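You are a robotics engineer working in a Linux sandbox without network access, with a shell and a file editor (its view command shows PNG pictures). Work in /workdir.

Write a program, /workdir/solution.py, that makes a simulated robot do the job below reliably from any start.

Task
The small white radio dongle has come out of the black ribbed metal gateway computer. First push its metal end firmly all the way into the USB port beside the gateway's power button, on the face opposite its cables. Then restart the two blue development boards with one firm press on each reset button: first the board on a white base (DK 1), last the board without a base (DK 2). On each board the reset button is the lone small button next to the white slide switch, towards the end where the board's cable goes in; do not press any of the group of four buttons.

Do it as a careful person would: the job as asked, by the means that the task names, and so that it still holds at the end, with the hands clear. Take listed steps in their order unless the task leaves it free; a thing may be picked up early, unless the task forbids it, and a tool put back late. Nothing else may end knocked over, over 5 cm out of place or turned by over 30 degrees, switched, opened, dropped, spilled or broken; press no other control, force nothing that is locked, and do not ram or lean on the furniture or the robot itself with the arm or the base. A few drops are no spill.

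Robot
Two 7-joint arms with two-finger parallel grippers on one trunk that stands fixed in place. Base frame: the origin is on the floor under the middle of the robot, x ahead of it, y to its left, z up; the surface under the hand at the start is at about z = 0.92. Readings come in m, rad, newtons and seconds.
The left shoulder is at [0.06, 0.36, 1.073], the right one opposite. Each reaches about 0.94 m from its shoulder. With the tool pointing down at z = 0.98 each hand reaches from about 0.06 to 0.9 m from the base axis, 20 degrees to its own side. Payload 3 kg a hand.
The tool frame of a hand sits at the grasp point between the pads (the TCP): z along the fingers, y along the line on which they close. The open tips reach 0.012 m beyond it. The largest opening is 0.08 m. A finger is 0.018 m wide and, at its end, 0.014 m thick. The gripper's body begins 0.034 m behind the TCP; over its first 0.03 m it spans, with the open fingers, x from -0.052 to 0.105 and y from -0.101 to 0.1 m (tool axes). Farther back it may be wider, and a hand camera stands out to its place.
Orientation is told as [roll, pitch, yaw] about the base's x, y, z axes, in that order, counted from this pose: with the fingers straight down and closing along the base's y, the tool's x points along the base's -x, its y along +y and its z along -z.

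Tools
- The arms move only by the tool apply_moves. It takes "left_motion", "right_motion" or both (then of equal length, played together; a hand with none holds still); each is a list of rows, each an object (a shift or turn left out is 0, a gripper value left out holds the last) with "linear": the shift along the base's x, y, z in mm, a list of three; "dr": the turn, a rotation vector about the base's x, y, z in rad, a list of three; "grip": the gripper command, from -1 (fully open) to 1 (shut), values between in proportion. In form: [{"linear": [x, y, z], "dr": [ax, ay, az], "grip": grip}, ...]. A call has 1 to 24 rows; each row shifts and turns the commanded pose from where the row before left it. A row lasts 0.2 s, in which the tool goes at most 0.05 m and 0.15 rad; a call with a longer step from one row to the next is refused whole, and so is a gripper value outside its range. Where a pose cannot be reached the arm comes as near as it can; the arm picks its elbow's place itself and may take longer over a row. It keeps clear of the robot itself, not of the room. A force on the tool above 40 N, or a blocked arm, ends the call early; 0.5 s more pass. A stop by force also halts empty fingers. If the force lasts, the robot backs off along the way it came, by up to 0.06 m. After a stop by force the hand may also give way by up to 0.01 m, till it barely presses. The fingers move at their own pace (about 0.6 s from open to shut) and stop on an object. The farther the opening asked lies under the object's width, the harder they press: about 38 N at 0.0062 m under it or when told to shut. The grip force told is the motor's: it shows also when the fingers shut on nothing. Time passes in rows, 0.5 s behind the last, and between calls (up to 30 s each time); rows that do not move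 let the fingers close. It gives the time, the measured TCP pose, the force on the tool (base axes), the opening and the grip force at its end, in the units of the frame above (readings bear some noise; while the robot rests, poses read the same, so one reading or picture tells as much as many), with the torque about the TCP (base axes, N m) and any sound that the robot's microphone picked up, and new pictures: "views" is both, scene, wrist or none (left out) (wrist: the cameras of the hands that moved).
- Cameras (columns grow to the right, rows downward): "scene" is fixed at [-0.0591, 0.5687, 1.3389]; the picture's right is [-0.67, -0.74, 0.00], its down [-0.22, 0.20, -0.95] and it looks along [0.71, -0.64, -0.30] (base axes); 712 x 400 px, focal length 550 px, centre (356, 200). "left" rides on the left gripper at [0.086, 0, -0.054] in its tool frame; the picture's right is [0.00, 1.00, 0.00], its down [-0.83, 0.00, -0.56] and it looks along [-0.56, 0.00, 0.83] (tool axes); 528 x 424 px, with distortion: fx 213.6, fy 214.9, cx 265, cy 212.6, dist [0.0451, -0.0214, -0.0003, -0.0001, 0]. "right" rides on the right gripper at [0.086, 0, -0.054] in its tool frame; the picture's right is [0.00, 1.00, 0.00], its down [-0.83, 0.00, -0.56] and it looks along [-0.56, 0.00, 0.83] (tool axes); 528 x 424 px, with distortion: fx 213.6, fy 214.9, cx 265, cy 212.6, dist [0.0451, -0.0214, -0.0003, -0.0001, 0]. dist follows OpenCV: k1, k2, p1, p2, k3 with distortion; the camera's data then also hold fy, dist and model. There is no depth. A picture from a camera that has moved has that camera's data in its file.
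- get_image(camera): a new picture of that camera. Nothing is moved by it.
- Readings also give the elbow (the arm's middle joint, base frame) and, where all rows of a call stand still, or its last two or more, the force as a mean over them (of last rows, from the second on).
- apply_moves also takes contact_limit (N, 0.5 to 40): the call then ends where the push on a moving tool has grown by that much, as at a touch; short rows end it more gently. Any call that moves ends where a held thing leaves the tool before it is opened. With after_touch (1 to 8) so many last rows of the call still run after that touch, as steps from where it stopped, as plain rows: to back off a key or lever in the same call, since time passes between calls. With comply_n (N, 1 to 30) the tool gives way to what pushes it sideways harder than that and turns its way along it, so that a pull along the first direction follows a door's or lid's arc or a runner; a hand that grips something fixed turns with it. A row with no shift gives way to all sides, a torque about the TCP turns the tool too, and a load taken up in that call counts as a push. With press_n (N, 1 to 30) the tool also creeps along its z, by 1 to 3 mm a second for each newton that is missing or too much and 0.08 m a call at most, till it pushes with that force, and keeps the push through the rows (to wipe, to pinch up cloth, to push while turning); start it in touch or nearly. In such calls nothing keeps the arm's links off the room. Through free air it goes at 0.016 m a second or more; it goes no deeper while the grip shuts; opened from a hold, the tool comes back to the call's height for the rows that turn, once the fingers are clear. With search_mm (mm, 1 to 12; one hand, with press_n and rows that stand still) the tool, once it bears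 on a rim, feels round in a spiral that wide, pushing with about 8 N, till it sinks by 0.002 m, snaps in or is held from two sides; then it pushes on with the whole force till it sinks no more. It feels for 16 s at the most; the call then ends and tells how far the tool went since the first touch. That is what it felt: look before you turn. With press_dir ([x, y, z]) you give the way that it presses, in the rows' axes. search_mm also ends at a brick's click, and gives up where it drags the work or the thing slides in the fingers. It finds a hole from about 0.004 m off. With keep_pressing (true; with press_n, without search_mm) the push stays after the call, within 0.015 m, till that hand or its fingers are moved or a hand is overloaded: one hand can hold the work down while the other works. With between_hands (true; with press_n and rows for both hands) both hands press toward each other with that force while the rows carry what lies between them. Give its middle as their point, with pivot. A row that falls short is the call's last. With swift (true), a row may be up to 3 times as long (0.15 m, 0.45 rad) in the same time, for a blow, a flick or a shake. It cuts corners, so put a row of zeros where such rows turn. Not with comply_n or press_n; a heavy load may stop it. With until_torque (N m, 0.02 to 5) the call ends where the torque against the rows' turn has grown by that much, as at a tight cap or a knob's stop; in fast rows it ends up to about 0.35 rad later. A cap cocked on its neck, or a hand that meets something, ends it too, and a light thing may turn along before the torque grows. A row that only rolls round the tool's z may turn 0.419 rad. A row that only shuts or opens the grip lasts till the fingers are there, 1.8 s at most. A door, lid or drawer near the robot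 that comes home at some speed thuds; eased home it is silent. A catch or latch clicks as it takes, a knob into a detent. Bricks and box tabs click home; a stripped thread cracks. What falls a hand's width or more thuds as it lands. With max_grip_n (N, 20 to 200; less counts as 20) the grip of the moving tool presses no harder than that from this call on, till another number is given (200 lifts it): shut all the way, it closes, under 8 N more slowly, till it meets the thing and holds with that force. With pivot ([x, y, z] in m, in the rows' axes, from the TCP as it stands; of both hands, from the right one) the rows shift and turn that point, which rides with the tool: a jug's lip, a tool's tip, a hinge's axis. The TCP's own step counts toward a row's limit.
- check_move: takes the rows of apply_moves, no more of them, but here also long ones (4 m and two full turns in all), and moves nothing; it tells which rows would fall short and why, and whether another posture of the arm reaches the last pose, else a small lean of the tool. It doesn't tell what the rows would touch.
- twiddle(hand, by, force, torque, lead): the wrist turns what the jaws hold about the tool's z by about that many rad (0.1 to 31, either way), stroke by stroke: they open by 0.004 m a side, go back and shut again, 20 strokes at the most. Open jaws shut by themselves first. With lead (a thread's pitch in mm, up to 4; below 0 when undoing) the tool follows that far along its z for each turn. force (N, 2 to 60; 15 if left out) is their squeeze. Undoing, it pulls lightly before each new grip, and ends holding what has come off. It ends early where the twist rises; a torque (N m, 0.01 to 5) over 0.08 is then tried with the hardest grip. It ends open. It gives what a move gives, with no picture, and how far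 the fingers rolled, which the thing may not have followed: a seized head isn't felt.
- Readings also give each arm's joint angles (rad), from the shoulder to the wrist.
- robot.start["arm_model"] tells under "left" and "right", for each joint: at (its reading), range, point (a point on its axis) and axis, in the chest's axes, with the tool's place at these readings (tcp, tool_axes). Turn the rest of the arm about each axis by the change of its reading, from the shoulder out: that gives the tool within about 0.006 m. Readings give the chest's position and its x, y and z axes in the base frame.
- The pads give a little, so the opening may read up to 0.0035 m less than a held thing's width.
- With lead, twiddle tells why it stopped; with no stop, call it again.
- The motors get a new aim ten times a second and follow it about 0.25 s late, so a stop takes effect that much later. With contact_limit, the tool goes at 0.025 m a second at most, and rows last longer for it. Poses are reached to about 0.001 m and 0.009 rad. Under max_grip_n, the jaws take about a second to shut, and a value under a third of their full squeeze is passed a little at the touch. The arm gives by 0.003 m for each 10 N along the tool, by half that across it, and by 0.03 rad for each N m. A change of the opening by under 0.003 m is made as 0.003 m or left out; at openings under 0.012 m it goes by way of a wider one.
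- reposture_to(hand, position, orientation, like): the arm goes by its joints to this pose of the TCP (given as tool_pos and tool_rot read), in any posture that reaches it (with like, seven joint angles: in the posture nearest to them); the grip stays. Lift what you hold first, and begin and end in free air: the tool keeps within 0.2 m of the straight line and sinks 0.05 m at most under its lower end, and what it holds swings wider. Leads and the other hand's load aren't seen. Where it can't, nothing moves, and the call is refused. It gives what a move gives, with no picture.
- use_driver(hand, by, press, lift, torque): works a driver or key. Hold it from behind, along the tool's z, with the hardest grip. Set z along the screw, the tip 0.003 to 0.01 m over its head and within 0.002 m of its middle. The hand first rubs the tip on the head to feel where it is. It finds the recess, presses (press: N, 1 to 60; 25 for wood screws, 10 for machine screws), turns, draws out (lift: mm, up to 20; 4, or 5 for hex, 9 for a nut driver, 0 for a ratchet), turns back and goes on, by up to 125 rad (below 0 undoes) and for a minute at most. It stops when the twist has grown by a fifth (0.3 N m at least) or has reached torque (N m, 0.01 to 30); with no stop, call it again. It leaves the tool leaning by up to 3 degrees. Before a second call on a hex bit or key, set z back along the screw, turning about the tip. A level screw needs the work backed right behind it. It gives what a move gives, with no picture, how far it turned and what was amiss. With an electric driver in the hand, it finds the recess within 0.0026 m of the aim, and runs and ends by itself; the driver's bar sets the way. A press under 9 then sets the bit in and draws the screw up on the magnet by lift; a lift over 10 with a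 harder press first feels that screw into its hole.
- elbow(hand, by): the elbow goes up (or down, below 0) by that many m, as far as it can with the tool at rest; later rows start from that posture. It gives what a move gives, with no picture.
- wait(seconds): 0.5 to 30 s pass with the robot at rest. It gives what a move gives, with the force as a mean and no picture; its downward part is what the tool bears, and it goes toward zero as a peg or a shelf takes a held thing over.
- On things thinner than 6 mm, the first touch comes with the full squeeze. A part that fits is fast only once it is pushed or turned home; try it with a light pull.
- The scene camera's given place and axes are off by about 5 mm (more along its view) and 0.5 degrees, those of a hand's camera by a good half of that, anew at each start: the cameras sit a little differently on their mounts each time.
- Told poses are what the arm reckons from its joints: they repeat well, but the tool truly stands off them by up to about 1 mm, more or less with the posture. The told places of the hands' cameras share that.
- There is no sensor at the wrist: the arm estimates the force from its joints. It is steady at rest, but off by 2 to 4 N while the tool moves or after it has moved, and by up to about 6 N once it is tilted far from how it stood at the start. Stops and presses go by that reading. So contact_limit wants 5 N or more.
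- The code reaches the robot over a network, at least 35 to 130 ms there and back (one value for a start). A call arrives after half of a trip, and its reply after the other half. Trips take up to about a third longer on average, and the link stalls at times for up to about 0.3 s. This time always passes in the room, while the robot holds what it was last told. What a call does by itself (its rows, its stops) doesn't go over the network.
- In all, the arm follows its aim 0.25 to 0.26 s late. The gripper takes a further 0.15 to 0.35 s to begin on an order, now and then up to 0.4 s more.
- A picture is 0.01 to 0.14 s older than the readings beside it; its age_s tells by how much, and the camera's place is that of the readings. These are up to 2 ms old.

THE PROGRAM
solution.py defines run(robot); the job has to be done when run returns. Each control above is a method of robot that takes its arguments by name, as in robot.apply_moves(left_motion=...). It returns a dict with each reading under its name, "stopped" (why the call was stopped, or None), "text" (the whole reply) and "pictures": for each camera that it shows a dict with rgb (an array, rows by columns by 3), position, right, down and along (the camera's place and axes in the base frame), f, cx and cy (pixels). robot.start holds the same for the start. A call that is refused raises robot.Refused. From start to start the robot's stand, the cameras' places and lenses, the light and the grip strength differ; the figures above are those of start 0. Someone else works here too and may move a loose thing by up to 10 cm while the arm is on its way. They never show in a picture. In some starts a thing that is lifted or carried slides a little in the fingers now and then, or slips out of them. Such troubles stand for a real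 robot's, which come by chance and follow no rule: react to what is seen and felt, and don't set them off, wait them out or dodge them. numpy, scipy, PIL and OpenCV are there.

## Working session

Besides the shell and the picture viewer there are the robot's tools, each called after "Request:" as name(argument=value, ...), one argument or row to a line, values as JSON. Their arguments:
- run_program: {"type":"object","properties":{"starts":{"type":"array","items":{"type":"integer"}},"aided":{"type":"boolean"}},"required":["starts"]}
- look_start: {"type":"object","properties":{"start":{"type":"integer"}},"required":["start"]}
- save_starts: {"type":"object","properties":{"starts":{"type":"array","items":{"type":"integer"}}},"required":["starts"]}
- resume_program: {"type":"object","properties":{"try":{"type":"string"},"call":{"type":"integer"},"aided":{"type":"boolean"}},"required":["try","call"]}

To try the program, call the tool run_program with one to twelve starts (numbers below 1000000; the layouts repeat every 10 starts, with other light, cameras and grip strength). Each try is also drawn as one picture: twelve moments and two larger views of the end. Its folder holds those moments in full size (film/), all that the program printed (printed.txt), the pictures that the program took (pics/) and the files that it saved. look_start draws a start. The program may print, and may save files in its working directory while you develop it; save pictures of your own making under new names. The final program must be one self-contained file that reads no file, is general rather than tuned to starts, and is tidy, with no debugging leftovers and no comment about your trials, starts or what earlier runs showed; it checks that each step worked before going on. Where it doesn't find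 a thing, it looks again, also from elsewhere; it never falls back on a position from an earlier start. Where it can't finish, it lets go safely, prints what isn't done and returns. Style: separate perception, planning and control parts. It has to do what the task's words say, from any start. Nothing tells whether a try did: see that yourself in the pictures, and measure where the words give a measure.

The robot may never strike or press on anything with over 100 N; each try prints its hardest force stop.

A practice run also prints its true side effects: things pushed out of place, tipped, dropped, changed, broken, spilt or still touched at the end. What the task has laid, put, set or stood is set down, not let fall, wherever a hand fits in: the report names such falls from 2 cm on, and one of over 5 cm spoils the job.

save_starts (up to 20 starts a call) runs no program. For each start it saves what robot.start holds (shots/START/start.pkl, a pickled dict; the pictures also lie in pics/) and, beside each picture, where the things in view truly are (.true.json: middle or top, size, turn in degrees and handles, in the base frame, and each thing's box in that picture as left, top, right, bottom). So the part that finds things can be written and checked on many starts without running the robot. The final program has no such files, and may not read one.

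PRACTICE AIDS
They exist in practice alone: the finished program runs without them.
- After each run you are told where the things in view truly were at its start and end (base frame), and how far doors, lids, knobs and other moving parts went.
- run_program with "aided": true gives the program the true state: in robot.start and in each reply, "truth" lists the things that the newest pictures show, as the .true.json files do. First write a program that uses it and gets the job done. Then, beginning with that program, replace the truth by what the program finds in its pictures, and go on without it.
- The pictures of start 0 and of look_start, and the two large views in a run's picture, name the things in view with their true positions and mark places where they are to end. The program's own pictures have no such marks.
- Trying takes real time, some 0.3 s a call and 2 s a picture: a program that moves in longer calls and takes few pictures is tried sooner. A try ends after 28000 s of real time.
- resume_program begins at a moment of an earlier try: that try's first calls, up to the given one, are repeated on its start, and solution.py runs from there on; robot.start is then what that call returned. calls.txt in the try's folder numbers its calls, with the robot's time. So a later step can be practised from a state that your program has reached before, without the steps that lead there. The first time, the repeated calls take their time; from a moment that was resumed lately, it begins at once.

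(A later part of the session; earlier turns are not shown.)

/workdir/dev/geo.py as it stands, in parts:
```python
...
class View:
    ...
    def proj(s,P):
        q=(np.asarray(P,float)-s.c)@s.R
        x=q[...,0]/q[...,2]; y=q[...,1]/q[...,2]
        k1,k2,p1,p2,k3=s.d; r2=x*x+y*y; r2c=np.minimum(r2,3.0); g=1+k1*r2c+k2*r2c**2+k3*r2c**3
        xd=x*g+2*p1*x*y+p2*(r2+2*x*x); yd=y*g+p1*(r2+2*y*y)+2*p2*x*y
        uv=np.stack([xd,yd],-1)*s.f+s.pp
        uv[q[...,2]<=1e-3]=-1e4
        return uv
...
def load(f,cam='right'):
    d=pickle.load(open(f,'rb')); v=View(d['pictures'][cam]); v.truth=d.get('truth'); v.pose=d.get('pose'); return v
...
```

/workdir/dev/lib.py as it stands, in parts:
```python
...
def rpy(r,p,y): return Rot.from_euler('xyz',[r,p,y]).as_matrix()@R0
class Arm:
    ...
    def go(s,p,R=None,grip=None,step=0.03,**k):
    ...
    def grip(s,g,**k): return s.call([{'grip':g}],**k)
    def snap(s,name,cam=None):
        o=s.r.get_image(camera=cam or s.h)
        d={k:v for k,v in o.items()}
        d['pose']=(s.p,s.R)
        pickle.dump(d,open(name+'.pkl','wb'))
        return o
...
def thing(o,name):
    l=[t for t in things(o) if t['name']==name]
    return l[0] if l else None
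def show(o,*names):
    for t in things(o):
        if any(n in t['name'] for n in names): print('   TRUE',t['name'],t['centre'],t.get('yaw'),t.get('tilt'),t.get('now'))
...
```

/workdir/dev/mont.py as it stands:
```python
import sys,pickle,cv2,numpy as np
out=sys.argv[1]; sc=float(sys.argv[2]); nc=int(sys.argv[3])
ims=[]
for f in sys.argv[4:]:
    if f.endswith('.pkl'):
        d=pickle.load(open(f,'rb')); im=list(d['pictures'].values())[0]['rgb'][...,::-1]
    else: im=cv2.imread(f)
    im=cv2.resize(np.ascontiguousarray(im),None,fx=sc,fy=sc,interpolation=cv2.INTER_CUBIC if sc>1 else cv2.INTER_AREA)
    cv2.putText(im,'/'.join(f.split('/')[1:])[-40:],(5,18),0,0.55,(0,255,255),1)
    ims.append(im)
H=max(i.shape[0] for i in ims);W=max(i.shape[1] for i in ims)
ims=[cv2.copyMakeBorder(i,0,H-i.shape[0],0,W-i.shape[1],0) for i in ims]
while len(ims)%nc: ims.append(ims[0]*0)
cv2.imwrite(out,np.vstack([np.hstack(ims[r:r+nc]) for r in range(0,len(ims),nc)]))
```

View /workdir/v1.png

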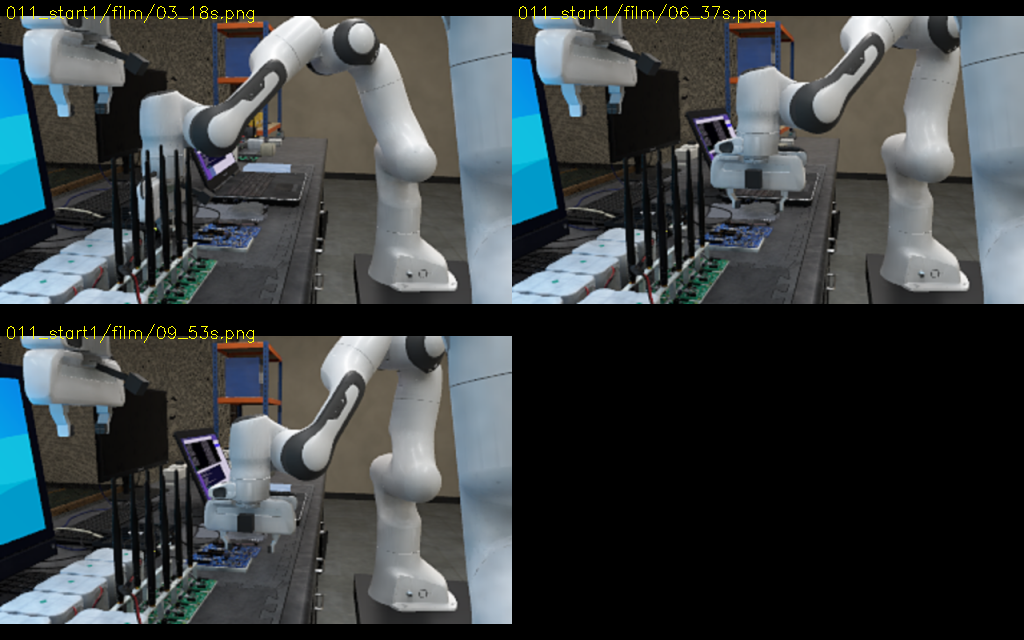

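```bash
cd /workdir; cat > dev/collect.py <<'E'
def run(robot):
    a=Arm(robot,'right'); l=Arm(robot,'left')
    rng=np.random.default_rng(int(abs(robot.start['right_tool_pos'][0])*1e4))
    l.go([l.cp[0],l.cp[1],1.28],step=0.045); l.go([0.42,0.45,1.28],step=0.045)
    a.go([0.42,-0.04,1.2],rpy(0,0,0),step=0.045); s=a.snap('s0')
    o=np.array(thing(s,'gateway front port')['centre'])-[0.712,0.044,0.944]; o=np.round(o/0.01)*0.01
    M=o+[0.57,0.011,0.93]; P=o+[0.711,0.044,0.9445]
    def look(n,p,pitch=0,yaw=0):
        a.go(p,rpy(0,pitch,yaw),step=0.045); s=a.snap(n); show(s,'dongle'); return s
    look('v0',M+[0.03,-0.01,0.09]); look('v1',M+[-0.01,0.04,0.07],0,1.57); look('v2',M+[-0.01,0.01,0.07],0.3); look('v3',M+[0.03,-0.05,0.07],0,-0.6); look('v4',M+[0.05,0.01,0.07],-0.25)
    look('g0',P+[-0.05,-0.01,0.035]); look('g1',P+[-0.03,-0.03,0.05],0,0.5); look('g2',P+[0.02,-0.015,0.055])
    def where():
        a.go([a.cp[0],a.cp[1],max(a.cp[2],1.0)],step=0.045)
        return thing(look('w%d'%a.n,o+[0.49,0.0,1.1]),'radio dongle')
    def views(tag):
        d=where(); a.n+=1
        if d is None: return None
        c=np.array(d['centre']); z=1.0-c[2]
        for k,(off,yaw) in enumerate((([0.035,0,z],0),([0.01,0.0,z],1.3),([0.02,-0.02,z],-0.5))):
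            p=c+off; p[1]=min(p[1],o[1]+0.03) if p[0]>o[0]+0.48 else p[1]
            d=thing(look(tag+'%d'%k,p,0,yaw),'radio dongle') or d
        return d
    def take(tag,d,pitch=0,dx=0.004):
        c=np.array(d['centre']); yaw=np.radians(d['yaw']+90); yaw=(yaw+1.2)%np.pi-1.2
        u=np.array([np.cos(yaw),np.sin(yaw),0]); z=0.9245 if c[2]<0.926 else c[2]+0.002
        p=np.r_[c[:2],z+0.009+abs(pitch)*0.009]+dx*u
        a.go([p[0],p[1],a.cp[2]],rpy(0,pitch,yaw),grip=0); a.go(p+[0,0,0.025]); a.snap(tag+'h'); a.go(p+[0,0,0.006]); a.go(p,contact_limit=6); a.snap(tag+'p'); a.grip(1); a.snap(tag+'c')
        a.go([a.cp[0],a.cp[1],0.965]); a.go(a.cp,rpy(0,0,0)); show(a.snap(tag+'l'),'dongle')
        return held()
    def held(): return a.last['right_gripper_width']>0.008
    d=views('d'); ok=take('d',d,rng.choice([0,0,0.15,-0.15]),rng.uniform(0,0.006))
    if ok:
        for k,p in enumerate((P+[-0.075,-0.012,0.02],P+[-0.045,-0.012,0.012])):
            a.go(p); show(a.snap('t%d'%k),'dongle')
            if not held(): break
    for k in range(2):
        if held():
            a.go(o+[rng.uniform(0.49,0.66),rng.uniform(0.025,0.045),0.965],rpy(0,rng.uniform(-0.3,0.3),rng.uniform(-0.3,0.3)))
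            a.grip(0.2)
        a.go(a.cp+[0,0,0.03],grip=-1)
        d=views('ef'[k])
        if d is None: return
        if k==0 and not take('e',d): return
E
cat dev/lib.py dev/collect.py > solution.py
```

```text
(no output)
```

Request:
run_program(
  starts=[6,7,8,9,10,11,12,13],
  aided=true,
)

```text
start 6: the program ran to its end; ended at 82 s after 79 calls; force stops 0; side effects: none; picture: runs/017_start6/film.png
truly, at the start (base frame, m): radio dongle middle [0.381, -0.05, 0.924], turned -90.0 degrees; gateway front port middle [0.662, -0.056, 0.944], turned -90.0 degrees; antenna middle [0.542, 0.118, 1.053], turned -90.0 degrees; antenna middle [0.543, 0.17, 1.052], turned -90.0 degrees; antenna middle [0.593, 0.118, 1.052], turned -90.0 degrees; antenna middle [0.542, 0.067, 1.052], turned -90.0 degrees; antenna middle [0.593, 0.169, 1.052], turned -90.0 degrees; antenna middle [0.592, 0.066, 1.053], turned -90.0 degrees; antenna middle [0.543, 0.221, 1.052], turned -90.0 degrees; antenna middle [0.594, 0.221, 1.053], turned -90.0 degrees; laptop escape key middle [0.586, -0.355, 0.948], slid to -0.0 (shut 0.0, open 0.002); battery lead middle [0.623, 0.113, 0.964]; battery lead middle [0.629, 0.16, 0.958]; pack 08 battery plug middle [0.619, 0.155, 0.954], turned 172.0 degrees; laptop lid middle [0.686, -0.525, 1.07], turned to 113.5 degrees (shut 0.0, open 135.0); laptop refresh key middle [0.586, -0.445, 0.948], slid to -0.0 (shut 0.0, open 0.002)
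truly, at the end (base frame, m): radio dongle middle [0.555, -0.071, 0.943], turned -91.0 degrees; gateway front port middle [0.662, -0.056, 0.944], turned -90.0 degrees; left board reset button middle [0.515, -0.022, 0.934], slid to -0.0 (shut 0.0, open 0.001); right board reset button middle [0.511, -0.104, 0.927], slid to -0.0 (shut 0.0, open 0.001); board plug middle [0.604, -0.046, 0.932], turned 89.0 degrees; board plug middle [0.598, -0.128, 0.925], turned 89.0 degrees; development board middle [0.522, -0.047, 0.929], turned -91.0 degrees; development board middle [0.518, -0.13, 0.926], turned -91.0 degrees; right board switch middle [0.497, -0.103, 0.929], slid to 0.005 (shut 0.0, open 0.005); left board switch middle [0.501, -0.021, 0.936], slid to 0.005 (shut 0.0, open 0.005); ribbon cable connector middle [0.564, -0.182, 0.923], turned -65.0 degrees; right board third button middle [0.479, -0.103, 0.927], slid to -0.0 (shut 0.0, open 0.001); gateway power button middle [0.661, -0.03, 0.932], slid to -0.0 (shut 0.0, open 0.002); right board fourth button middle [0.478, -0.113, 0.927], slid to -0.0 (shut 0.0, open 0.001); left board fourth button middle [0.482, -0.031, 0.934], slid to -0.0 (shut 0.0, open 0.001); right board send button middle [0.467, -0.103, 0.927], slid to -0.0 (shut 0.0, open 0.001)
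truly, parts that move: laptop escape key slides from 0 (shut) to 2 (open) mm: -0 at the start, -0 to -0 on the way, -0 at the end; laptop lid turns from 0 (shut) to 135 (open) degrees: 113.5 at the start, 113.5 to 113.5 on the way, 113.5 at the end; laptop refresh key slides from 0 (shut) to 2 (open) mm: -0 at the start, -0 to -0 on the way, -0 at the end; laptop space key slides from 0 (shut) to 2 (open) mm: -0 at the start, -0 to -0 on the way, -0 at the end; gateway power button slides from 0 (shut) to 2 (open) mm: -0 at the start, -0 to -0 on the way, -0 at the end; left board reset button slides from 0 (shut) to 1 (open) mm: -0 at the start, -0 to -0 on the way, -0 at the end; right board reset button slides from 0 (shut) to 1 (open) mm: -0 at the start, -0 to -0 on the way, -0 at the end; right board switch slides from 0 (shut) to 5 (open) mm: 5 at the start, 5 to 5 on the way, 5 at the end

start 7: the program crashed; ended at 5 s after 4 calls; force stops 0; side effects: none; picture: runs/017_start7/film.png
truly, at the start (base frame, m): radio dongle middle [0.381, 0.0, 0.924], turned -90.0 degrees; gateway front port middle [0.662, -0.006, 0.944], turned -90.0 degrees; antenna middle [0.593, 0.219, 1.052], turned -90.0 degrees; antenna middle [0.594, 0.271, 1.053], turned -90.0 degrees; antenna middle [0.543, 0.22, 1.052], turned -90.0 degrees; antenna middle [0.543, 0.271, 1.052], turned -90.0 degrees; antenna middle [0.593, 0.168, 1.052], turned -90.0 degrees; antenna middle [0.542, 0.168, 1.053], turned -90.0 degrees; antenna middle [0.592, 0.116, 1.053], turned -90.0 degrees; antenna middle [0.542, 0.117, 1.052], turned -90.0 degrees; pack 02 battery plug middle [0.522, 0.378, 1.032], turned -179.0 degrees; laptop escape key middle [0.585, -0.305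, 0.948], slid to -0.0 (shut 0.0, open 0.002); antistatic bag middle [0.557, -0.222, 0.929], turned -90.0 degrees; battery lead middle [0.514, 0.368, 0.997]; battery lead middle [0.621, 0.291, 0.96]; battery lead middle [0.629, 0.21, 0.958]
truly, at the end (base frame, m): radio dongle middle [0.381, 0.0, 0.924], turned -90.0 degrees; antenna middle [0.542, 0.117, 1.052], turned -90.0 degrees; pack 02 battery plug middle [0.522, 0.378, 1.032], turned -179.0 degrees; antenna middle [0.592, 0.116, 1.053], turned -90.0 degrees; antenna middle [0.542, 0.168, 1.053], turned -90.0 degrees; development board middle [0.522, 0.002, 0.929], turned -92.0 degrees; ribbon cable connector middle [0.468, -0.134, 0.923], turned -35.0 degrees; development board middle [0.518, -0.08, 0.926], turned -92.0 degrees; pack 01 battery plug middle [0.504, 0.45, 0.99], turned -174.0 degrees; ribbon cable middle [0.516, -0.128, 0.922]; battery lead middle [0.514, 0.368, 0.997]; antenna middle [0.593, 0.168, 1.052], turned -90.0 degrees; ribbon cable connector middle [0.564, -0.132, 0.923], turned -65.0 degrees; antenna middle [0.543, 0.271, 1.052], turned -90.0 degrees; board plug middle [0.604, 0.004, 0.932], turned 88.0 degrees; board plug middle [0.598, -0.078, 0.925], turned 88.0 degrees
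truly, parts that move: laptop escape key slides from 0 (shut) to 2 (open) mm: -0 at the start, -0 to -0 on the way, -0 at the end; laptop refresh key slides from 0 (shut) to 2 (open) mm: -0 at the start, -0 to -0 on the way, -0 at the end; laptop space key slides from 0 (shut) to 2 (open) mm: -0 at the start, -0 to -0 on the way, -0 at the end; laptop lid turns from 0 (shut) to 135 (open) degrees: 113.5 at the start, 113.5 to 113.5 on the way, 113.5 at the end
Traceback (most recent call last):
  File "solution.py", line 100, in run
    o=np.array(thing(s,'gateway front port')['centre'])-[0.712,0.044,0.944]; o=np.round(o/0.01)*0.01
               ~~~~~~~~~~~~~~~~~~~~~~~~~~~~~^^^^^^^^^^
TypeError: 'NoneType' object is not subscriptable

start 8: the program crashed; ended at 5 s after 4 calls; force stops 0; side effects: none; picture: runs/017_start8/film.png
truly, at the start (base frame, m): radio dongle middle [0.431, 0.05, 0.924], turned -90.0 degrees; antenna middle [0.593, 0.321, 1.052], turned -90.0 degrees; antenna middle [0.593, 0.27, 1.052], turned -90.0 degrees; pack 02 battery plug middle [0.572, 0.428, 1.032], turned -179.0 degrees; antenna middle [0.644, 0.321, 1.053], turned -90.0 degrees; antenna middle [0.643, 0.269, 1.052], turned -90.0 degrees; antenna middle [0.592, 0.218, 1.053], turned -90.0 degrees; battery lead middle [0.564, 0.418, 0.997]; antenna middle [0.643, 0.218, 1.052], turned -90.0 degrees; antenna middle [0.592, 0.167, 1.052], turned -90.0 degrees; pack 01 battery plug middle [0.554, 0.5, 0.99], turned -174.0 degrees; battery pack middle [0.614, 0.408, 0.949], turned -90.0 degrees; sensor node middle [0.574, 0.321, 0.94], turned -90.0 degrees; antenna middle [0.642, 0.166, 1.053], turned -90.0 degrees; battery lead middle [0.671, 0.341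, 0.96]; battery lead middle [0.554, 0.472, 0.956]
truly, at the end (base frame, m): radio dongle middle [0.431, 0.05, 0.924], turned -90.0 degrees; pack 02 battery plug middle [0.572, 0.428, 1.032], turned -179.0 degrees; ribbon cable connector middle [0.518, -0.084, 0.923], turned -35.0 degrees; development board middle [0.568, -0.03, 0.926], turned -92.0 degrees; antenna middle [0.592, 0.167, 1.052], turned -90.0 degrees; ribbon cable middle [0.566, -0.078, 0.922]; battery lead middle [0.564, 0.418, 0.997]; pack 01 battery plug middle [0.554, 0.5, 0.99], turned -174.0 degrees; development board middle [0.572, 0.052, 0.929], turned -92.0 degrees; antenna middle [0.593, 0.321, 1.052], turned -90.0 degrees; ribbon cable connector middle [0.614, -0.082, 0.923], turned -65.0 degrees; antistatic bag middle [0.607, -0.172, 0.929], turned -90.0 degrees; antenna middle [0.642, 0.166, 1.053], turned -90.0 degrees; antenna middle [0.593, 0.27, 1.052], turned -90.0 degrees; antenna middle [0.592, 0.218, 1.053], turned -90.0 degrees; battery lead middle [0.554, 0.472, 0.956]
truly, parts that move: laptop lid turns from 0 (shut) to 135 (open) degrees: 113.5 at the start, 113.5 to 113.5 on the way, 113.5 at the end; laptop escape key slides from 0 (shut) to 2 (open) mm: -0 at the start, -0 to -0 on the way, -0 at the end; laptop refresh key slides from 0 (shut) to 2 (open) mm: -0 at the start, -0 to -0 on the way, -0 at the end; laptop space key slides from 0 (shut) to 2 (open) mm: -0 at the start, -0 to -0 on the way, -0 at the end
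Traceback (most recent call last):
  File "solution.py", line 100, in run
    o=np.array(thing(s,'gateway front port')['centre'])-[0.712,0.044,0.944]; o=np.round(o/0.01)*0.01
               ~~~~~~~~~~~~~~~~~~~~~~~~~~~~~^^^^^^^^^^
TypeError: 'NoneType' object is not subscriptable

start 9: the program ran to its end; ended at 78 s after 79 calls; force stops 0; side effects: none; picture: runs/017_start9/film.png
truly, at the start (base frame, m): radio dongle middle [0.331, -0.05, 0.924], turned -90.0 degrees; gateway front port middle [0.612, -0.056, 0.944], turned -90.0 degrees; antenna middle [0.493, 0.17, 1.052], turned -90.0 degrees; antenna middle [0.492, 0.118, 1.053], turned -90.0 degrees; antenna middle [0.493, 0.221, 1.052], turned -90.0 degrees; antenna middle [0.543, 0.169, 1.052], turned -90.0 degrees; antenna middle [0.543, 0.118, 1.052], turned -90.0 degrees; antenna middle [0.492, 0.067, 1.052], turned -90.0 degrees; antenna middle [0.544, 0.221, 1.053], turned -90.0 degrees; antistatic bag middle [0.507, -0.272, 0.929], turned -90.0 degrees; antenna middle [0.542, 0.066, 1.053], turned -90.0 degrees; ribbon cable connector middle [0.514, -0.182, 0.923], turned -65.0 degrees; laptop escape key middle [0.535, -0.355, 0.948], slid to -0.0 (shut 0.0, open 0.002); ribbon cable middle [0.466, -0.178, 0.922]; ribbon cable connector middle [0.418, -0.184, 0.923], turned -35.0 degrees; development board middle [0.468, -0.13, 0.926], turned -92.0 degrees
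truly, at the end (base frame, m): radio dongle middle [0.492, -0.066, 0.942], turned 88.0 degrees; gateway front port middle [0.612, -0.056, 0.944], turned -90.0 degrees; left board reset button middle [0.465, -0.021, 0.934], slid to -0.0 (shut 0.0, open 0.001); right board reset button middle [0.461, -0.104, 0.927], slid to -0.0 (shut 0.0, open 0.001); board plug middle [0.555, -0.044, 0.932], turned 88.0 degrees; development board middle [0.472, -0.046, 0.929], turned -92.0 degrees; board plug middle [0.548, -0.128, 0.925], turned 88.0 degrees; right board switch middle [0.447, -0.104, 0.929], slid to 0.005 (shut 0.0, open 0.005); development board middle [0.468, -0.13, 0.926], turned -92.0 degrees; left board switch middle [0.452, -0.02, 0.936], slid to 0.005 (shut 0.0, open 0.005); right board third button middle [0.429, -0.104, 0.927], slid to -0.0 (shut 0.0, open 0.001); right board fourth button middle [0.428, -0.114, 0.927], slid to -0.0 (shut 0.0, open 0.001); left board fourth button middle [0.433, -0.03, 0.934], slid to -0.0 (shut 0.0, open 0.001); left board third button middle [0.433, -0.02, 0.934], slid to -0.0 (shut 0.0, open 0.001); right board send button middle [0.417, -0.103, 0.927], slid to -0.0 (shut 0.0, open 0.001); right board second button middle [0.416, -0.113, 0.927], slid to -0.0 (shut 0.0, open 0.001)
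truly, parts that move: laptop escape key slides from 0 (shut) to 2 (open) mm: -0 at the start, -0 to -0 on the way, -0 at the end; laptop refresh key slides from 0 (shut) to 2 (open) mm: -0 at the start, -0 to -0 on the way, -0 at the end; left board reset button slides from 0 (shut) to 1 (open) mm: -0 at the start, -0 to -0 on the way, -0 at the end; right board reset button slides from 0 (shut) to 1 (open) mm: -0 at the start, -0 to -0 on the way, -0 at the end; right board switch slides from 0 (shut) to 5 (open) mm: 5 at the start, 5 to 5 on the way, 5 at the end; right board third button slides from 0 (shut) to 1 (open) mm: -0 at the start, -0 to -0 on the way, -0 at the end; right board fourth button slides from 0 (shut) to 1 (open) mm: -0 at the start, -0 to -0 on the way, -0 at the end; left board switch slides from 0 (shut) to 5 (open) mm: 5 at the start, 5 to 5 on the way, 5 at the end

start 10: the program ran to its end; ended at 81 s after 79 calls; force stops 0; side effects: none; picture: runs/017_start10/film.png
truly, at the start (base frame, m): radio dongle middle [0.431, 0.05, 0.924], turned -90.0 degrees; gateway front port middle [0.712, 0.044, 0.944], turned -90.0 degrees; antenna middle [0.593, 0.27, 1.052], turned -90.0 degrees; antenna middle [0.593, 0.321, 1.052], turned -90.0 degrees; antenna middle [0.592, 0.218, 1.053], turned -90.0 degrees; antenna middle [0.592, 0.167, 1.052], turned -90.0 degrees; antenna middle [0.643, 0.269, 1.052], turned -90.0 degrees; laptop escape key middle [0.635, -0.255, 0.948], slid to -0.0 (shut 0.0, open 0.002); antenna middle [0.644, 0.321, 1.053], turned -90.0 degrees; antenna middle [0.643, 0.218, 1.052], turned -90.0 degrees; pack 02 battery plug middle [0.572, 0.428, 1.032], turned -179.0 degrees; antenna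 middle [0.642, 0.166, 1.053], turned -90.0 degrees; antistatic bag middle [0.607, -0.172, 0.929], turned -90.0 degrees; laptop network plug middle [0.701, -0.266, 0.936], turned 90.0 degrees; battery lead middle [0.564, 0.418, 0.997]; laptop refresh key middle [0.636, -0.345, 0.948], slid to -0.0 (shut 0.0, open 0.002)
truly, at the end (base frame, m): radio dongle middle [0.525, 0.029, 0.936], turned -98.0 degrees; gateway front port middle [0.712, 0.044, 0.944], turned -90.0 degrees; left board reset button middle [0.565, 0.078, 0.934], slid to -0.0 (shut 0.0, open 0.001); right board reset button middle [0.561, -0.004, 0.927], slid to -0.0 (shut 0.0, open 0.001); right board switch middle [0.547, -0.004, 0.929], slid to 0.005 (shut 0.0, open 0.005); right board third button middle [0.529, -0.004, 0.927], slid to -0.0 (shut 0.0, open 0.001); right board fourth button middle [0.528, -0.014, 0.927], slid to -0.0 (shut 0.0, open 0.001); right board send button middle [0.517, -0.003, 0.927], slid to -0.0 (shut 0.0, open 0.001); right board second button middle [0.516, -0.013, 0.927], slid to -0.0 (shut 0.0, open 0.001); left board fourth button middle [0.532, 0.069, 0.934], slid to -0.0 (shut 0.0, open 0.001); development board middle [0.572, 0.053, 0.929], turned -91.0 degrees; left board second button middle [0.52, 0.069, 0.934], slid to -0.0 (shut 0.0, open 0.001); development board middle [0.568, -0.03, 0.926], turned -92.0 degrees; left board switch middle [0.551, 0.079, 0.936], slid to 0.005 (shut 0.0, open 0.005); left board third button middle [0.533, 0.079, 0.934], slid to -0.0 (shut 0.0, open 0.001); left board send button middle [0.521, 0.079, 0.934], slid to -0.0 (shut 0.0, open 0.001)
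truly, parts that move: laptop escape key slides from 0 (shut) to 2 (open) mm: -0 at the start, -0 to -0 on the way, -0 at the end; laptop refresh key slides from 0 (shut) to 2 (open) mm: -0 at the start, -0 to -0 on the way, -0 at the end; laptop lid turns from 0 (shut) to 135 (open) degrees: 113.5 at the start, 113.5 to 113.5 on the way, 113.5 at the end; laptop space key slides from 0 (shut) to 2 (open) mm: -0 at the start, -0 to -0 on the way, -0 at the end; right board second button slides from 0 (shut) to 1 (open) mm: -0 at the start, -0 to -0 on the way, -0 at the end; right board send button slides from 0 (shut) to 1 (open) mm: -0 at the start, -0 to -0 on the way, -0 at the end; left board second button slides from 0 (shut) to 1 (open) mm: -0 at the start, -0 to -0 on the way, -0 at the end; left board send button slides from 0 (shut) to 1 (open) mm: -0 at the start, -0 to -0 on the way, -0 at the end

start 11: the program ran to its end; ended at 81 s after 79 calls; force stops 1, the hardest at 40 N; side effects: none; picture: runs/017_start11/film.png
truly, at the start (base frame, m): radio dongle middle [0.331, -0.05, 0.924], turned -90.0 degrees; gateway front port middle [0.612, -0.056, 0.944], turned -90.0 degrees; antenna middle [0.543, 0.169, 1.052], turned -90.0 degrees; antenna middle [0.543, 0.118, 1.052], turned -90.0 degrees; antenna middle [0.544, 0.221, 1.053], turned -90.0 degrees; antenna middle [0.542, 0.066, 1.053], turned -90.0 degrees; battery pack middle [0.634, 0.149, 0.949], turned -90.0 degrees; antenna middle [0.493, 0.17, 1.052], turned -90.0 degrees; battery pack middle [0.63, 0.213, 0.949], turned -90.0 degrees; battery lead middle [0.579, 0.16, 0.958]; antenna middle [0.492, 0.118, 1.053], turned -90.0 degrees; battery lead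 middle [0.573, 0.113, 0.964]; antenna middle [0.493, 0.221, 1.052], turned -90.0 degrees; battery pack middle [0.632, 0.085, 0.949], turned -90.0 degrees; pack 08 battery plug middle [0.569, 0.155, 0.954], turned 172.0 degrees; computer power button middle [0.779, 0.061, 0.975], slid to -0.0 (shut 0.0, open 0.002)
truly, at the end (base frame, m): radio dongle middle [0.564, -0.061, 0.924], turned -82.0 degrees; gateway front port middle [0.612, -0.056, 0.944], turned -90.0 degrees; right board reset button middle [0.461, -0.104, 0.927], slid to -0.0 (shut 0.0, open 0.001); board plug middle [0.554, -0.045, 0.932], turned 88.0 degrees; gateway power button middle [0.611, -0.03, 0.932], slid to -0.0 (shut 0.0, open 0.002); board plug middle [0.548, -0.128, 0.925], turned 89.0 degrees; gateway computer middle [0.668, -0.084, 0.943], turned -90.0 degrees; board cable middle [0.676, -0.019, 0.954]; development board middle [0.472, -0.047, 0.929], turned -92.0 degrees; ribbon cable connector middle [0.514, -0.182, 0.923], turned -65.0 degrees; development board middle [0.468, -0.13, 0.926], turned -91.0 degrees; right board switch middle [0.447, -0.103, 0.929], slid to 0.005 (shut 0.0, open 0.005); antenna middle [0.542, 0.066, 1.053], turned -90.0 degrees; uplink plug middle [0.747, -0.088, 0.948], turned 90.0 degrees; ribbon cable middle [0.466, -0.178, 0.922]; sensor node middle [0.523, 0.066, 0.94], turned -90.0 degrees
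truly, parts that move: computer power button slides from 0 (shut) to 2 (open) mm: -0 at the start, -0 to -0 on the way, -0 at the end; laptop escape key slides from 0 (shut) to 2 (open) mm: -0 at the start, -0 to -0 on the way, -0 at the end; laptop refresh key slides from 0 (shut) to 2 (open) mm: -0 at the start, -0 to -0 on the way, -0 at the end; laptop space key slides from 0 (shut) to 2 (open) mm: -0 at the start, -0 to -0 on the way, -0 at the end; laptop lid turns from 0 (shut) to 135 (open) degrees: 113.5 at the start, 113.5 to 113.5 on the way, 113.5 at the end; gateway power button slides from 0 (shut) to 2 (open) mm: -0 at the start, -0 to -0 on the way, -0 at the end; left board reset button slides from 0 (shut) to 1 (open) mm: -0 at the start, -0 to -0 on the way, -0 at the end; right board reset button slides from 0 (shut) to 1 (open) mm: -0 at the start, -0 to -0 on the way, -0 at the end

start 12: the program crashed; ended at 5 s after 4 calls; force stops 0; side effects: none; picture: runs/017_start12/film.png
truly, at the start (base frame, m): radio dongle middle [0.381, -0.05, 0.924], turned -90.0 degrees; antenna middle [0.543, 0.17, 1.052], turned -90.0 degrees; antenna middle [0.543, 0.221, 1.052], turned -90.0 degrees; antenna middle [0.542, 0.118, 1.053], turned -90.0 degrees; antenna middle [0.593, 0.169, 1.052], turned -90.0 degrees; antenna middle [0.594, 0.221, 1.053], turned -90.0 degrees; antenna middle [0.593, 0.118, 1.052], turned -90.0 degrees; antenna middle [0.542, 0.067, 1.052], turned -90.0 degrees; pack 02 battery plug middle [0.522, 0.328, 1.032], turned -179.0 degrees; antenna middle [0.592, 0.066, 1.053], turned -90.0 degrees; battery lead middle [0.514, 0.318, 0.997]; battery lead middle [0.62, 0.241, 0.96]; sensor node middle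 [0.523, 0.17, 0.94], turned -90.0 degrees; sensor node middle [0.524, 0.221, 0.94], turned -90.0 degrees; battery lead middle [0.629, 0.16, 0.958]; battery lead middle [0.623, 0.113, 0.964]
truly, at the end (base frame, m): radio dongle middle [0.381, -0.05, 0.924], turned -90.0 degrees; antenna middle [0.542, 0.067, 1.052], turned -90.0 degrees; antenna middle [0.542, 0.118, 1.053], turned -90.0 degrees; antenna middle [0.592, 0.066, 1.053], turned -90.0 degrees; antenna middle [0.593, 0.118, 1.052], turned -90.0 degrees; development board middle [0.522, -0.048, 0.929], turned -91.0 degrees; antenna middle [0.543, 0.17, 1.052], turned -90.0 degrees; pack 02 battery plug middle [0.522, 0.328, 1.032], turned -179.0 degrees; pack 01 battery plug middle [0.504, 0.4, 0.99], turned -174.0 degrees; development board middle [0.518, -0.13, 0.926], turned -91.0 degrees; sensor node middle [0.522, 0.067, 0.94], turned -90.0 degrees; ribbon cable connector middle [0.468, -0.184, 0.923], turned -35.0 degrees; antenna middle [0.593, 0.169, 1.052], turned -90.0 degrees; board plug middle [0.604, -0.046, 0.932], turned 89.0 degrees; ribbon cable middle [0.516, -0.178, 0.922]; battery lead middle [0.514, 0.318, 0.997]
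truly, parts that move: laptop escape key slides from 0 (shut) to 2 (open) mm: -0 at the start, -0 to -0 on the way, -0 at the end; laptop space key slides from 0 (shut) to 2 (open) mm: -0 at the start, -0 to -0 on the way, -0 at the end; laptop refresh key slides from 0 (shut) to 2 (open) mm: -0 at the start, -0 to -0 on the way, -0 at the end
Traceback (most recent call last):
  File "solution.py", line 100, in run
    o=np.array(thing(s,'gateway front port')['centre'])-[0.712,0.044,0.944]; o=np.round(o/0.01)*0.01
               ~~~~~~~~~~~~~~~~~~~~~~~~~~~~~^^^^^^^^^^
TypeError: 'NoneType' object is not subscriptable

start 13: the program ran to its end; ended at 86 s after 79 calls; force stops 0; side effects: none; picture: runs/017_start13/film.png
truly, at the start (base frame, m): radio dongle middle [0.381, 0.0, 0.924], turned -90.0 degrees; gateway front port middle [0.662, -0.006, 0.944], turned -90.0 degrees; antenna middle [0.542, 0.168, 1.053], turned -90.0 degrees; antenna middle [0.543, 0.22, 1.052], turned -90.0 degrees; antenna middle [0.593, 0.168, 1.052], turned -90.0 degrees; antenna middle [0.542, 0.117, 1.052], turned -90.0 degrees; antenna middle [0.593, 0.219, 1.052], turned -90.0 degrees; antenna middle [0.592, 0.116, 1.053], turned -90.0 degrees; antenna middle [0.543, 0.271, 1.052], turned -90.0 degrees; antenna middle [0.594, 0.271, 1.053], turned -90.0 degrees; battery lead middle [0.623, 0.163, 0.964]; battery lead middle [0.629, 0.21, 0.958]; pack 08 battery plug middle [0.619, 0.205, 0.954], turned 172.0 degrees; pack 02 battery plug middle [0.522, 0.378, 1.032], turned -179.0 degrees; sensor node middle [0.523, 0.168, 0.94], turned -90.0 degrees; sensor node middle [0.573, 0.168, 0.94], turned -90.0 degrees
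truly, at the end (base frame, m): radio dongle middle [0.434, -0.002, 0.929], turned -28.0 degrees; gateway front port middle [0.662, -0.006, 0.944], turned -90.0 degrees; left board reset button middle [0.515, 0.028, 0.934], slid to -0.0 (shut 0.0, open 0.001); right board reset button middle [0.511, -0.054, 0.927], slid to -0.0 (shut 0.0, open 0.001); left board second button middle [0.47, 0.019, 0.934], slid to -0.0 (shut 0.0, open 0.001); right board send button middle [0.467, -0.053, 0.927], slid to -0.0 (shut 0.0, open 0.001); left board fourth button middle [0.482, 0.019, 0.934], slid to -0.0 (shut 0.0, open 0.001); right board third button middle [0.479, -0.053, 0.927], slid to -0.0 (shut 0.0, open 0.001); right board second button middle [0.466, -0.063, 0.927], slid to -0.0 (shut 0.0, open 0.001); left board send button middle [0.471, 0.029, 0.934], slid to -0.0 (shut 0.0, open 0.001); right board fourth button middle [0.478, -0.063, 0.927], slid to -0.0 (shut 0.0, open 0.001); left board third button middle [0.483, 0.029, 0.934], slid to -0.0 (shut 0.0, open 0.001); right board switch middle [0.497, -0.053, 0.929], slid to 0.005 (shut 0.0, open 0.005); left board switch middle [0.501, 0.029, 0.936], slid to 0.005 (shut 0.0, open 0.005); development board middle [0.522, 0.003, 0.929], turned -91.0 degrees; development board middle [0.518, -0.08, 0.926], turned -91.0 degrees
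truly, parts that move: laptop lid turns from 0 (shut) to 135 (open) degrees: 113.5 at the start, 113.5 to 113.5 on the way, 113.5 at the end; laptop escape key slides from 0 (shut) to 2 (open) mm: -0 at the start, -0 to -0 on the way, -0 at the end; laptop refresh key slides from 0 (shut) to 2 (open) mm: -0 at the start, -0 to -0 on the way, -0 at the end; laptop space key slides from 0 (shut) to 2 (open) mm: -0 at the start, -0 to -0 on the way, -0 at the end; left board reset button slides from 0 (shut) to 1 (open) mm: -0 at the start, -0 to -0 on the way, -0 at the end; right board reset button slides from 0 (shut) to 1 (open) mm: -0 at the start, -0 to -0 on the way, -0 at the end; right board switch slides from 0 (shut) to 5 (open) mm: 5 at the start, 5 to 5 on the way, 5 at the end; right board third button slides from 0 (shut) to 1 (open) mm: -0 at the start, -0 to -0 on the way, -0 at the end
```

```bash
cd /workdir; ls runs/017_start6 | tr '\n' ' '; grep -h "left the\|heard" runs/017*/log.txt | cut -c1-200 | head; for s in 6 9 10 11 13; do echo $s; grep TRUE runs/017_start$s/log.txt | uniq | cut -c21-; done | head -80; python dev/mont.py v1.png 0.72 4 runs/017_start{6,7,8,9,10,11,12,13}/s0.pkl runs/017_start11/{v0,v1,v2,v3,v4,g0,g1,g2}.pkl
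```

```text
calls.txt d0.pkl d1.pkl d2.pkl dc.pkl dh.pkl dl.pkl dp.pkl e0.pkl e1.pkl e2.pkl ec.pkl eh.pkl el.pkl ep.pkl f0.pkl f1.pkl f2.pkl film film.png g0.pkl g1.pkl g2.pkl log.txt pics printed.txt s0.pkl solution.py t0.pkl t1.pkl v0.pkl v1.pkl v2.pkl v3.pkl v4.pkl w0.pkl w1.pkl w2.pkl 6
 [0.381, -0.05, 0.924] -90.0 90 None
 [0.381, -0.048, 0.956] -90.0 90 None
 [0.585, -0.066, 0.956] -90.0 90 None
 [0.615, -0.066, 0.947] -90.0 90 None
 [0.496, -0.065, 0.942] -93.0 108 None
 [0.495, -0.064, 0.953] -90.0 108 None
 [0.555, -0.071, 0.943] -91.0 90 None
9
 [0.331, -0.05, 0.924] -90.0 90 None
 [0.331, -0.048, 0.956] -90.0 90 None
 [0.535, -0.066, 0.955] -90.0 90 None
 [0.565, -0.065, 0.947] -90.0 90 None
 [0.477, -0.034, 0.939] 80.0 88 None
 [0.478, -0.033, 0.953] 90.0 87 None
 [0.492, -0.066, 0.942] 88.0 90 None
10
 [0.431, 0.05, 0.924] -90.0 90 None
 [0.429, 0.052, 0.955] -90.0 81 None
 [0.633, 0.033, 0.953] -90.0 81 None
 [0.663, 0.034, 0.946] -90.0 81 None
 [0.618, 0.04, 0.941] -90.0 81 None
 [0.619, 0.041, 0.954] -91.0 81 None
 [0.525, 0.029, 0.936] -98.0 94 None
11
 [0.331, -0.05, 0.924] -90.0 90 None
 [0.331, -0.049, 0.955] -90.0 90 None
 [0.536, -0.067, 0.955] -90.0 90 None
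 [0.566, -0.067, 0.947] -90.0 90 None
 [0.558, -0.068, 0.931] -96.0 69 None
 [0.564, -0.061, 0.924] -82.0 90 None
13
 [0.381, 0.0, 0.924] -90.0 90 None
 [0.38, 0.002, 0.955] -90.0 81 None
 [0.585, -0.017, 0.954] -90.0 81 None
 [0.615, -0.017, 0.946] -90.0 81 None
 [0.57, 0.002, 0.937] -103.0 96 None
 [0.57, 0.003, 0.952] -91.0 96 None
 [0.434, -0.002, 0.929] -28.0 90 None
```

View /workdir/v1.png

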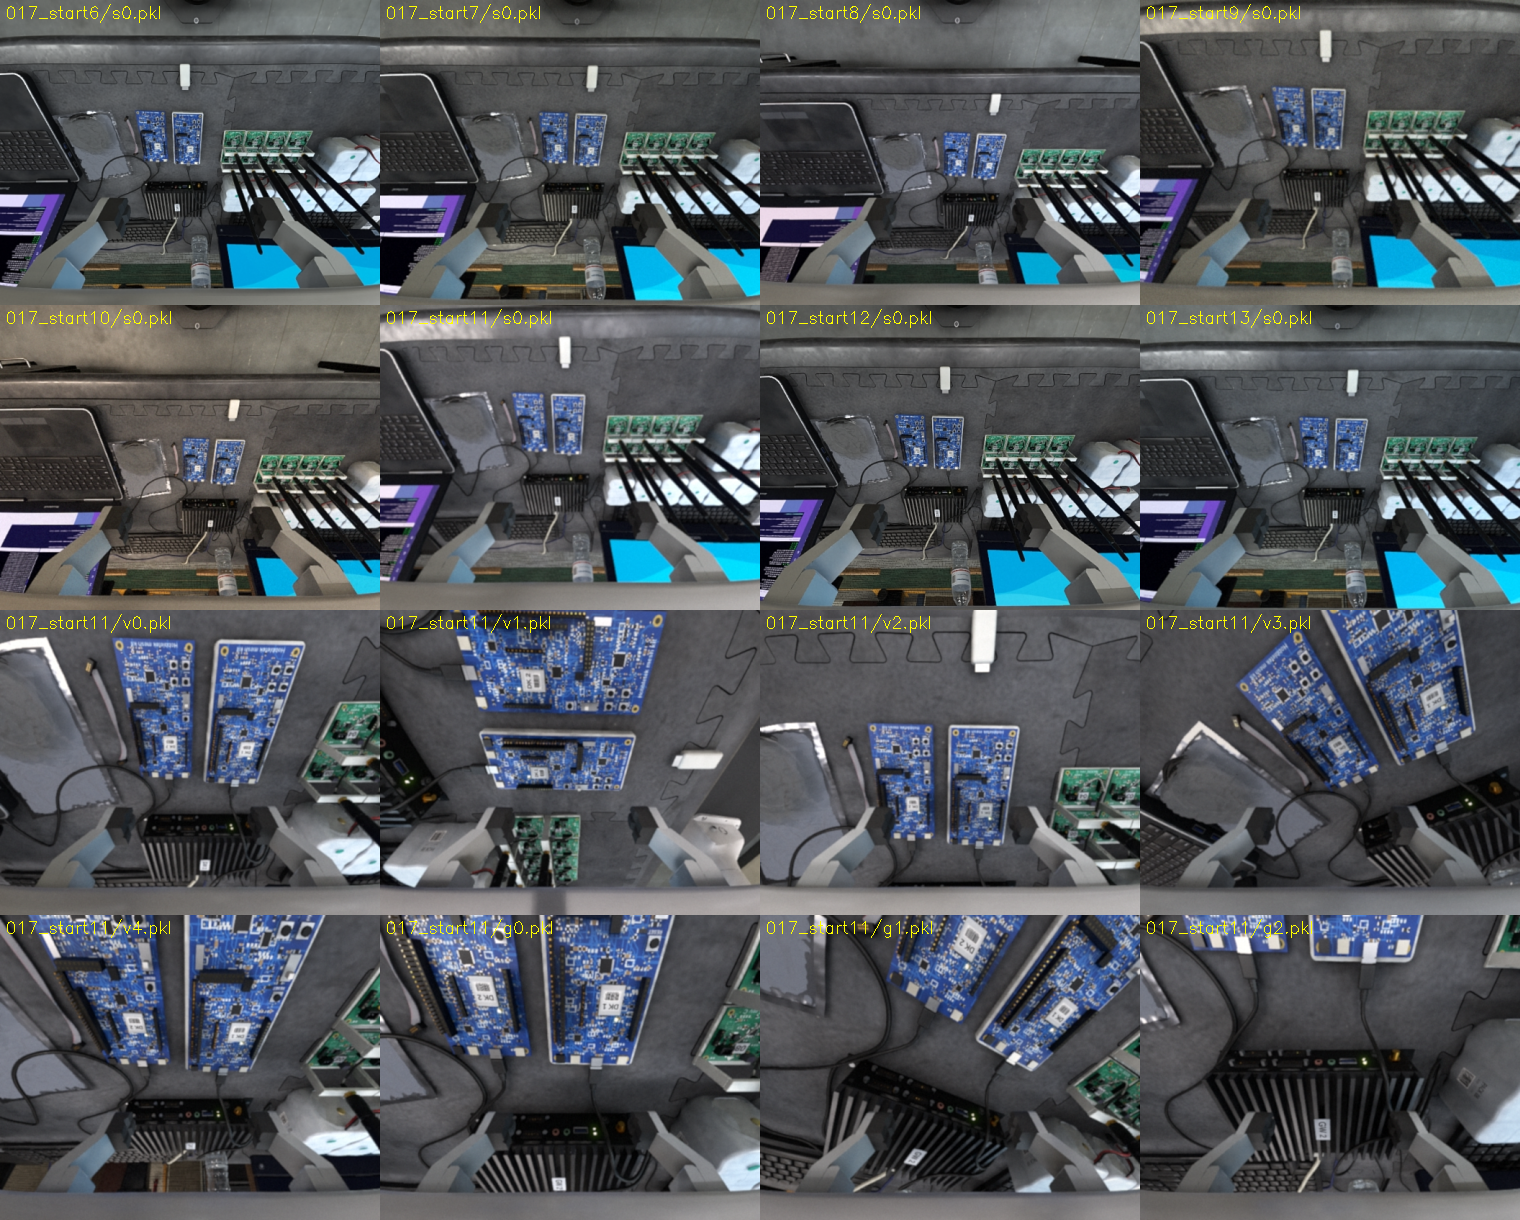

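```bash
cd /workdir; cat > dev/crop.py <<'E'
import sys; sys.path.insert(0,'dev')
from geo import *
out,half,sc,nc=sys.argv[1],int(sys.argv[2]),float(sys.argv[3]),int(sys.argv[4]); ims=[]
for f in sys.argv[5:]:
    try: v=load(f)
    except FileNotFoundError: continue
    T=v.truth['things'] if isinstance(v.truth,dict) else v.truth
    d=[t for t in T if t['name']=='radio dongle']
    uv=v.proj(np.array([d[0]['centre']]))[0] if d else np.array([264,290.])
    im=cv2.getRectSubPix(np.ascontiguousarray(v.rgb[...,::-1]),(2*half,2*half),tuple(map(float,uv)))
    im=cv2.resize(im,None,fx=sc,fy=sc,interpolation=cv2.INTER_CUBIC)
    cv2.putText(im,f.split('start')[-1][:-4],(3,14),0,0.5,(0,255,255),1); ims.append(im)
while len(ims)%nc: ims.append(ims[0]*0)
cv2.imwrite(out,np.vstack([np.hstack(ims[r:r+nc]) for r in range(0,len(ims),nc)]))
E
python dev/crop.py v1.png 50 1.6 10 runs/017_start{6,9,10,11,13}/{d0,d1,d2,dh,dp,dl,t0,t1,e0,e1,e2,eh,ep,el,f0,f1,f2}.pkl
```

```text
(no output)
```

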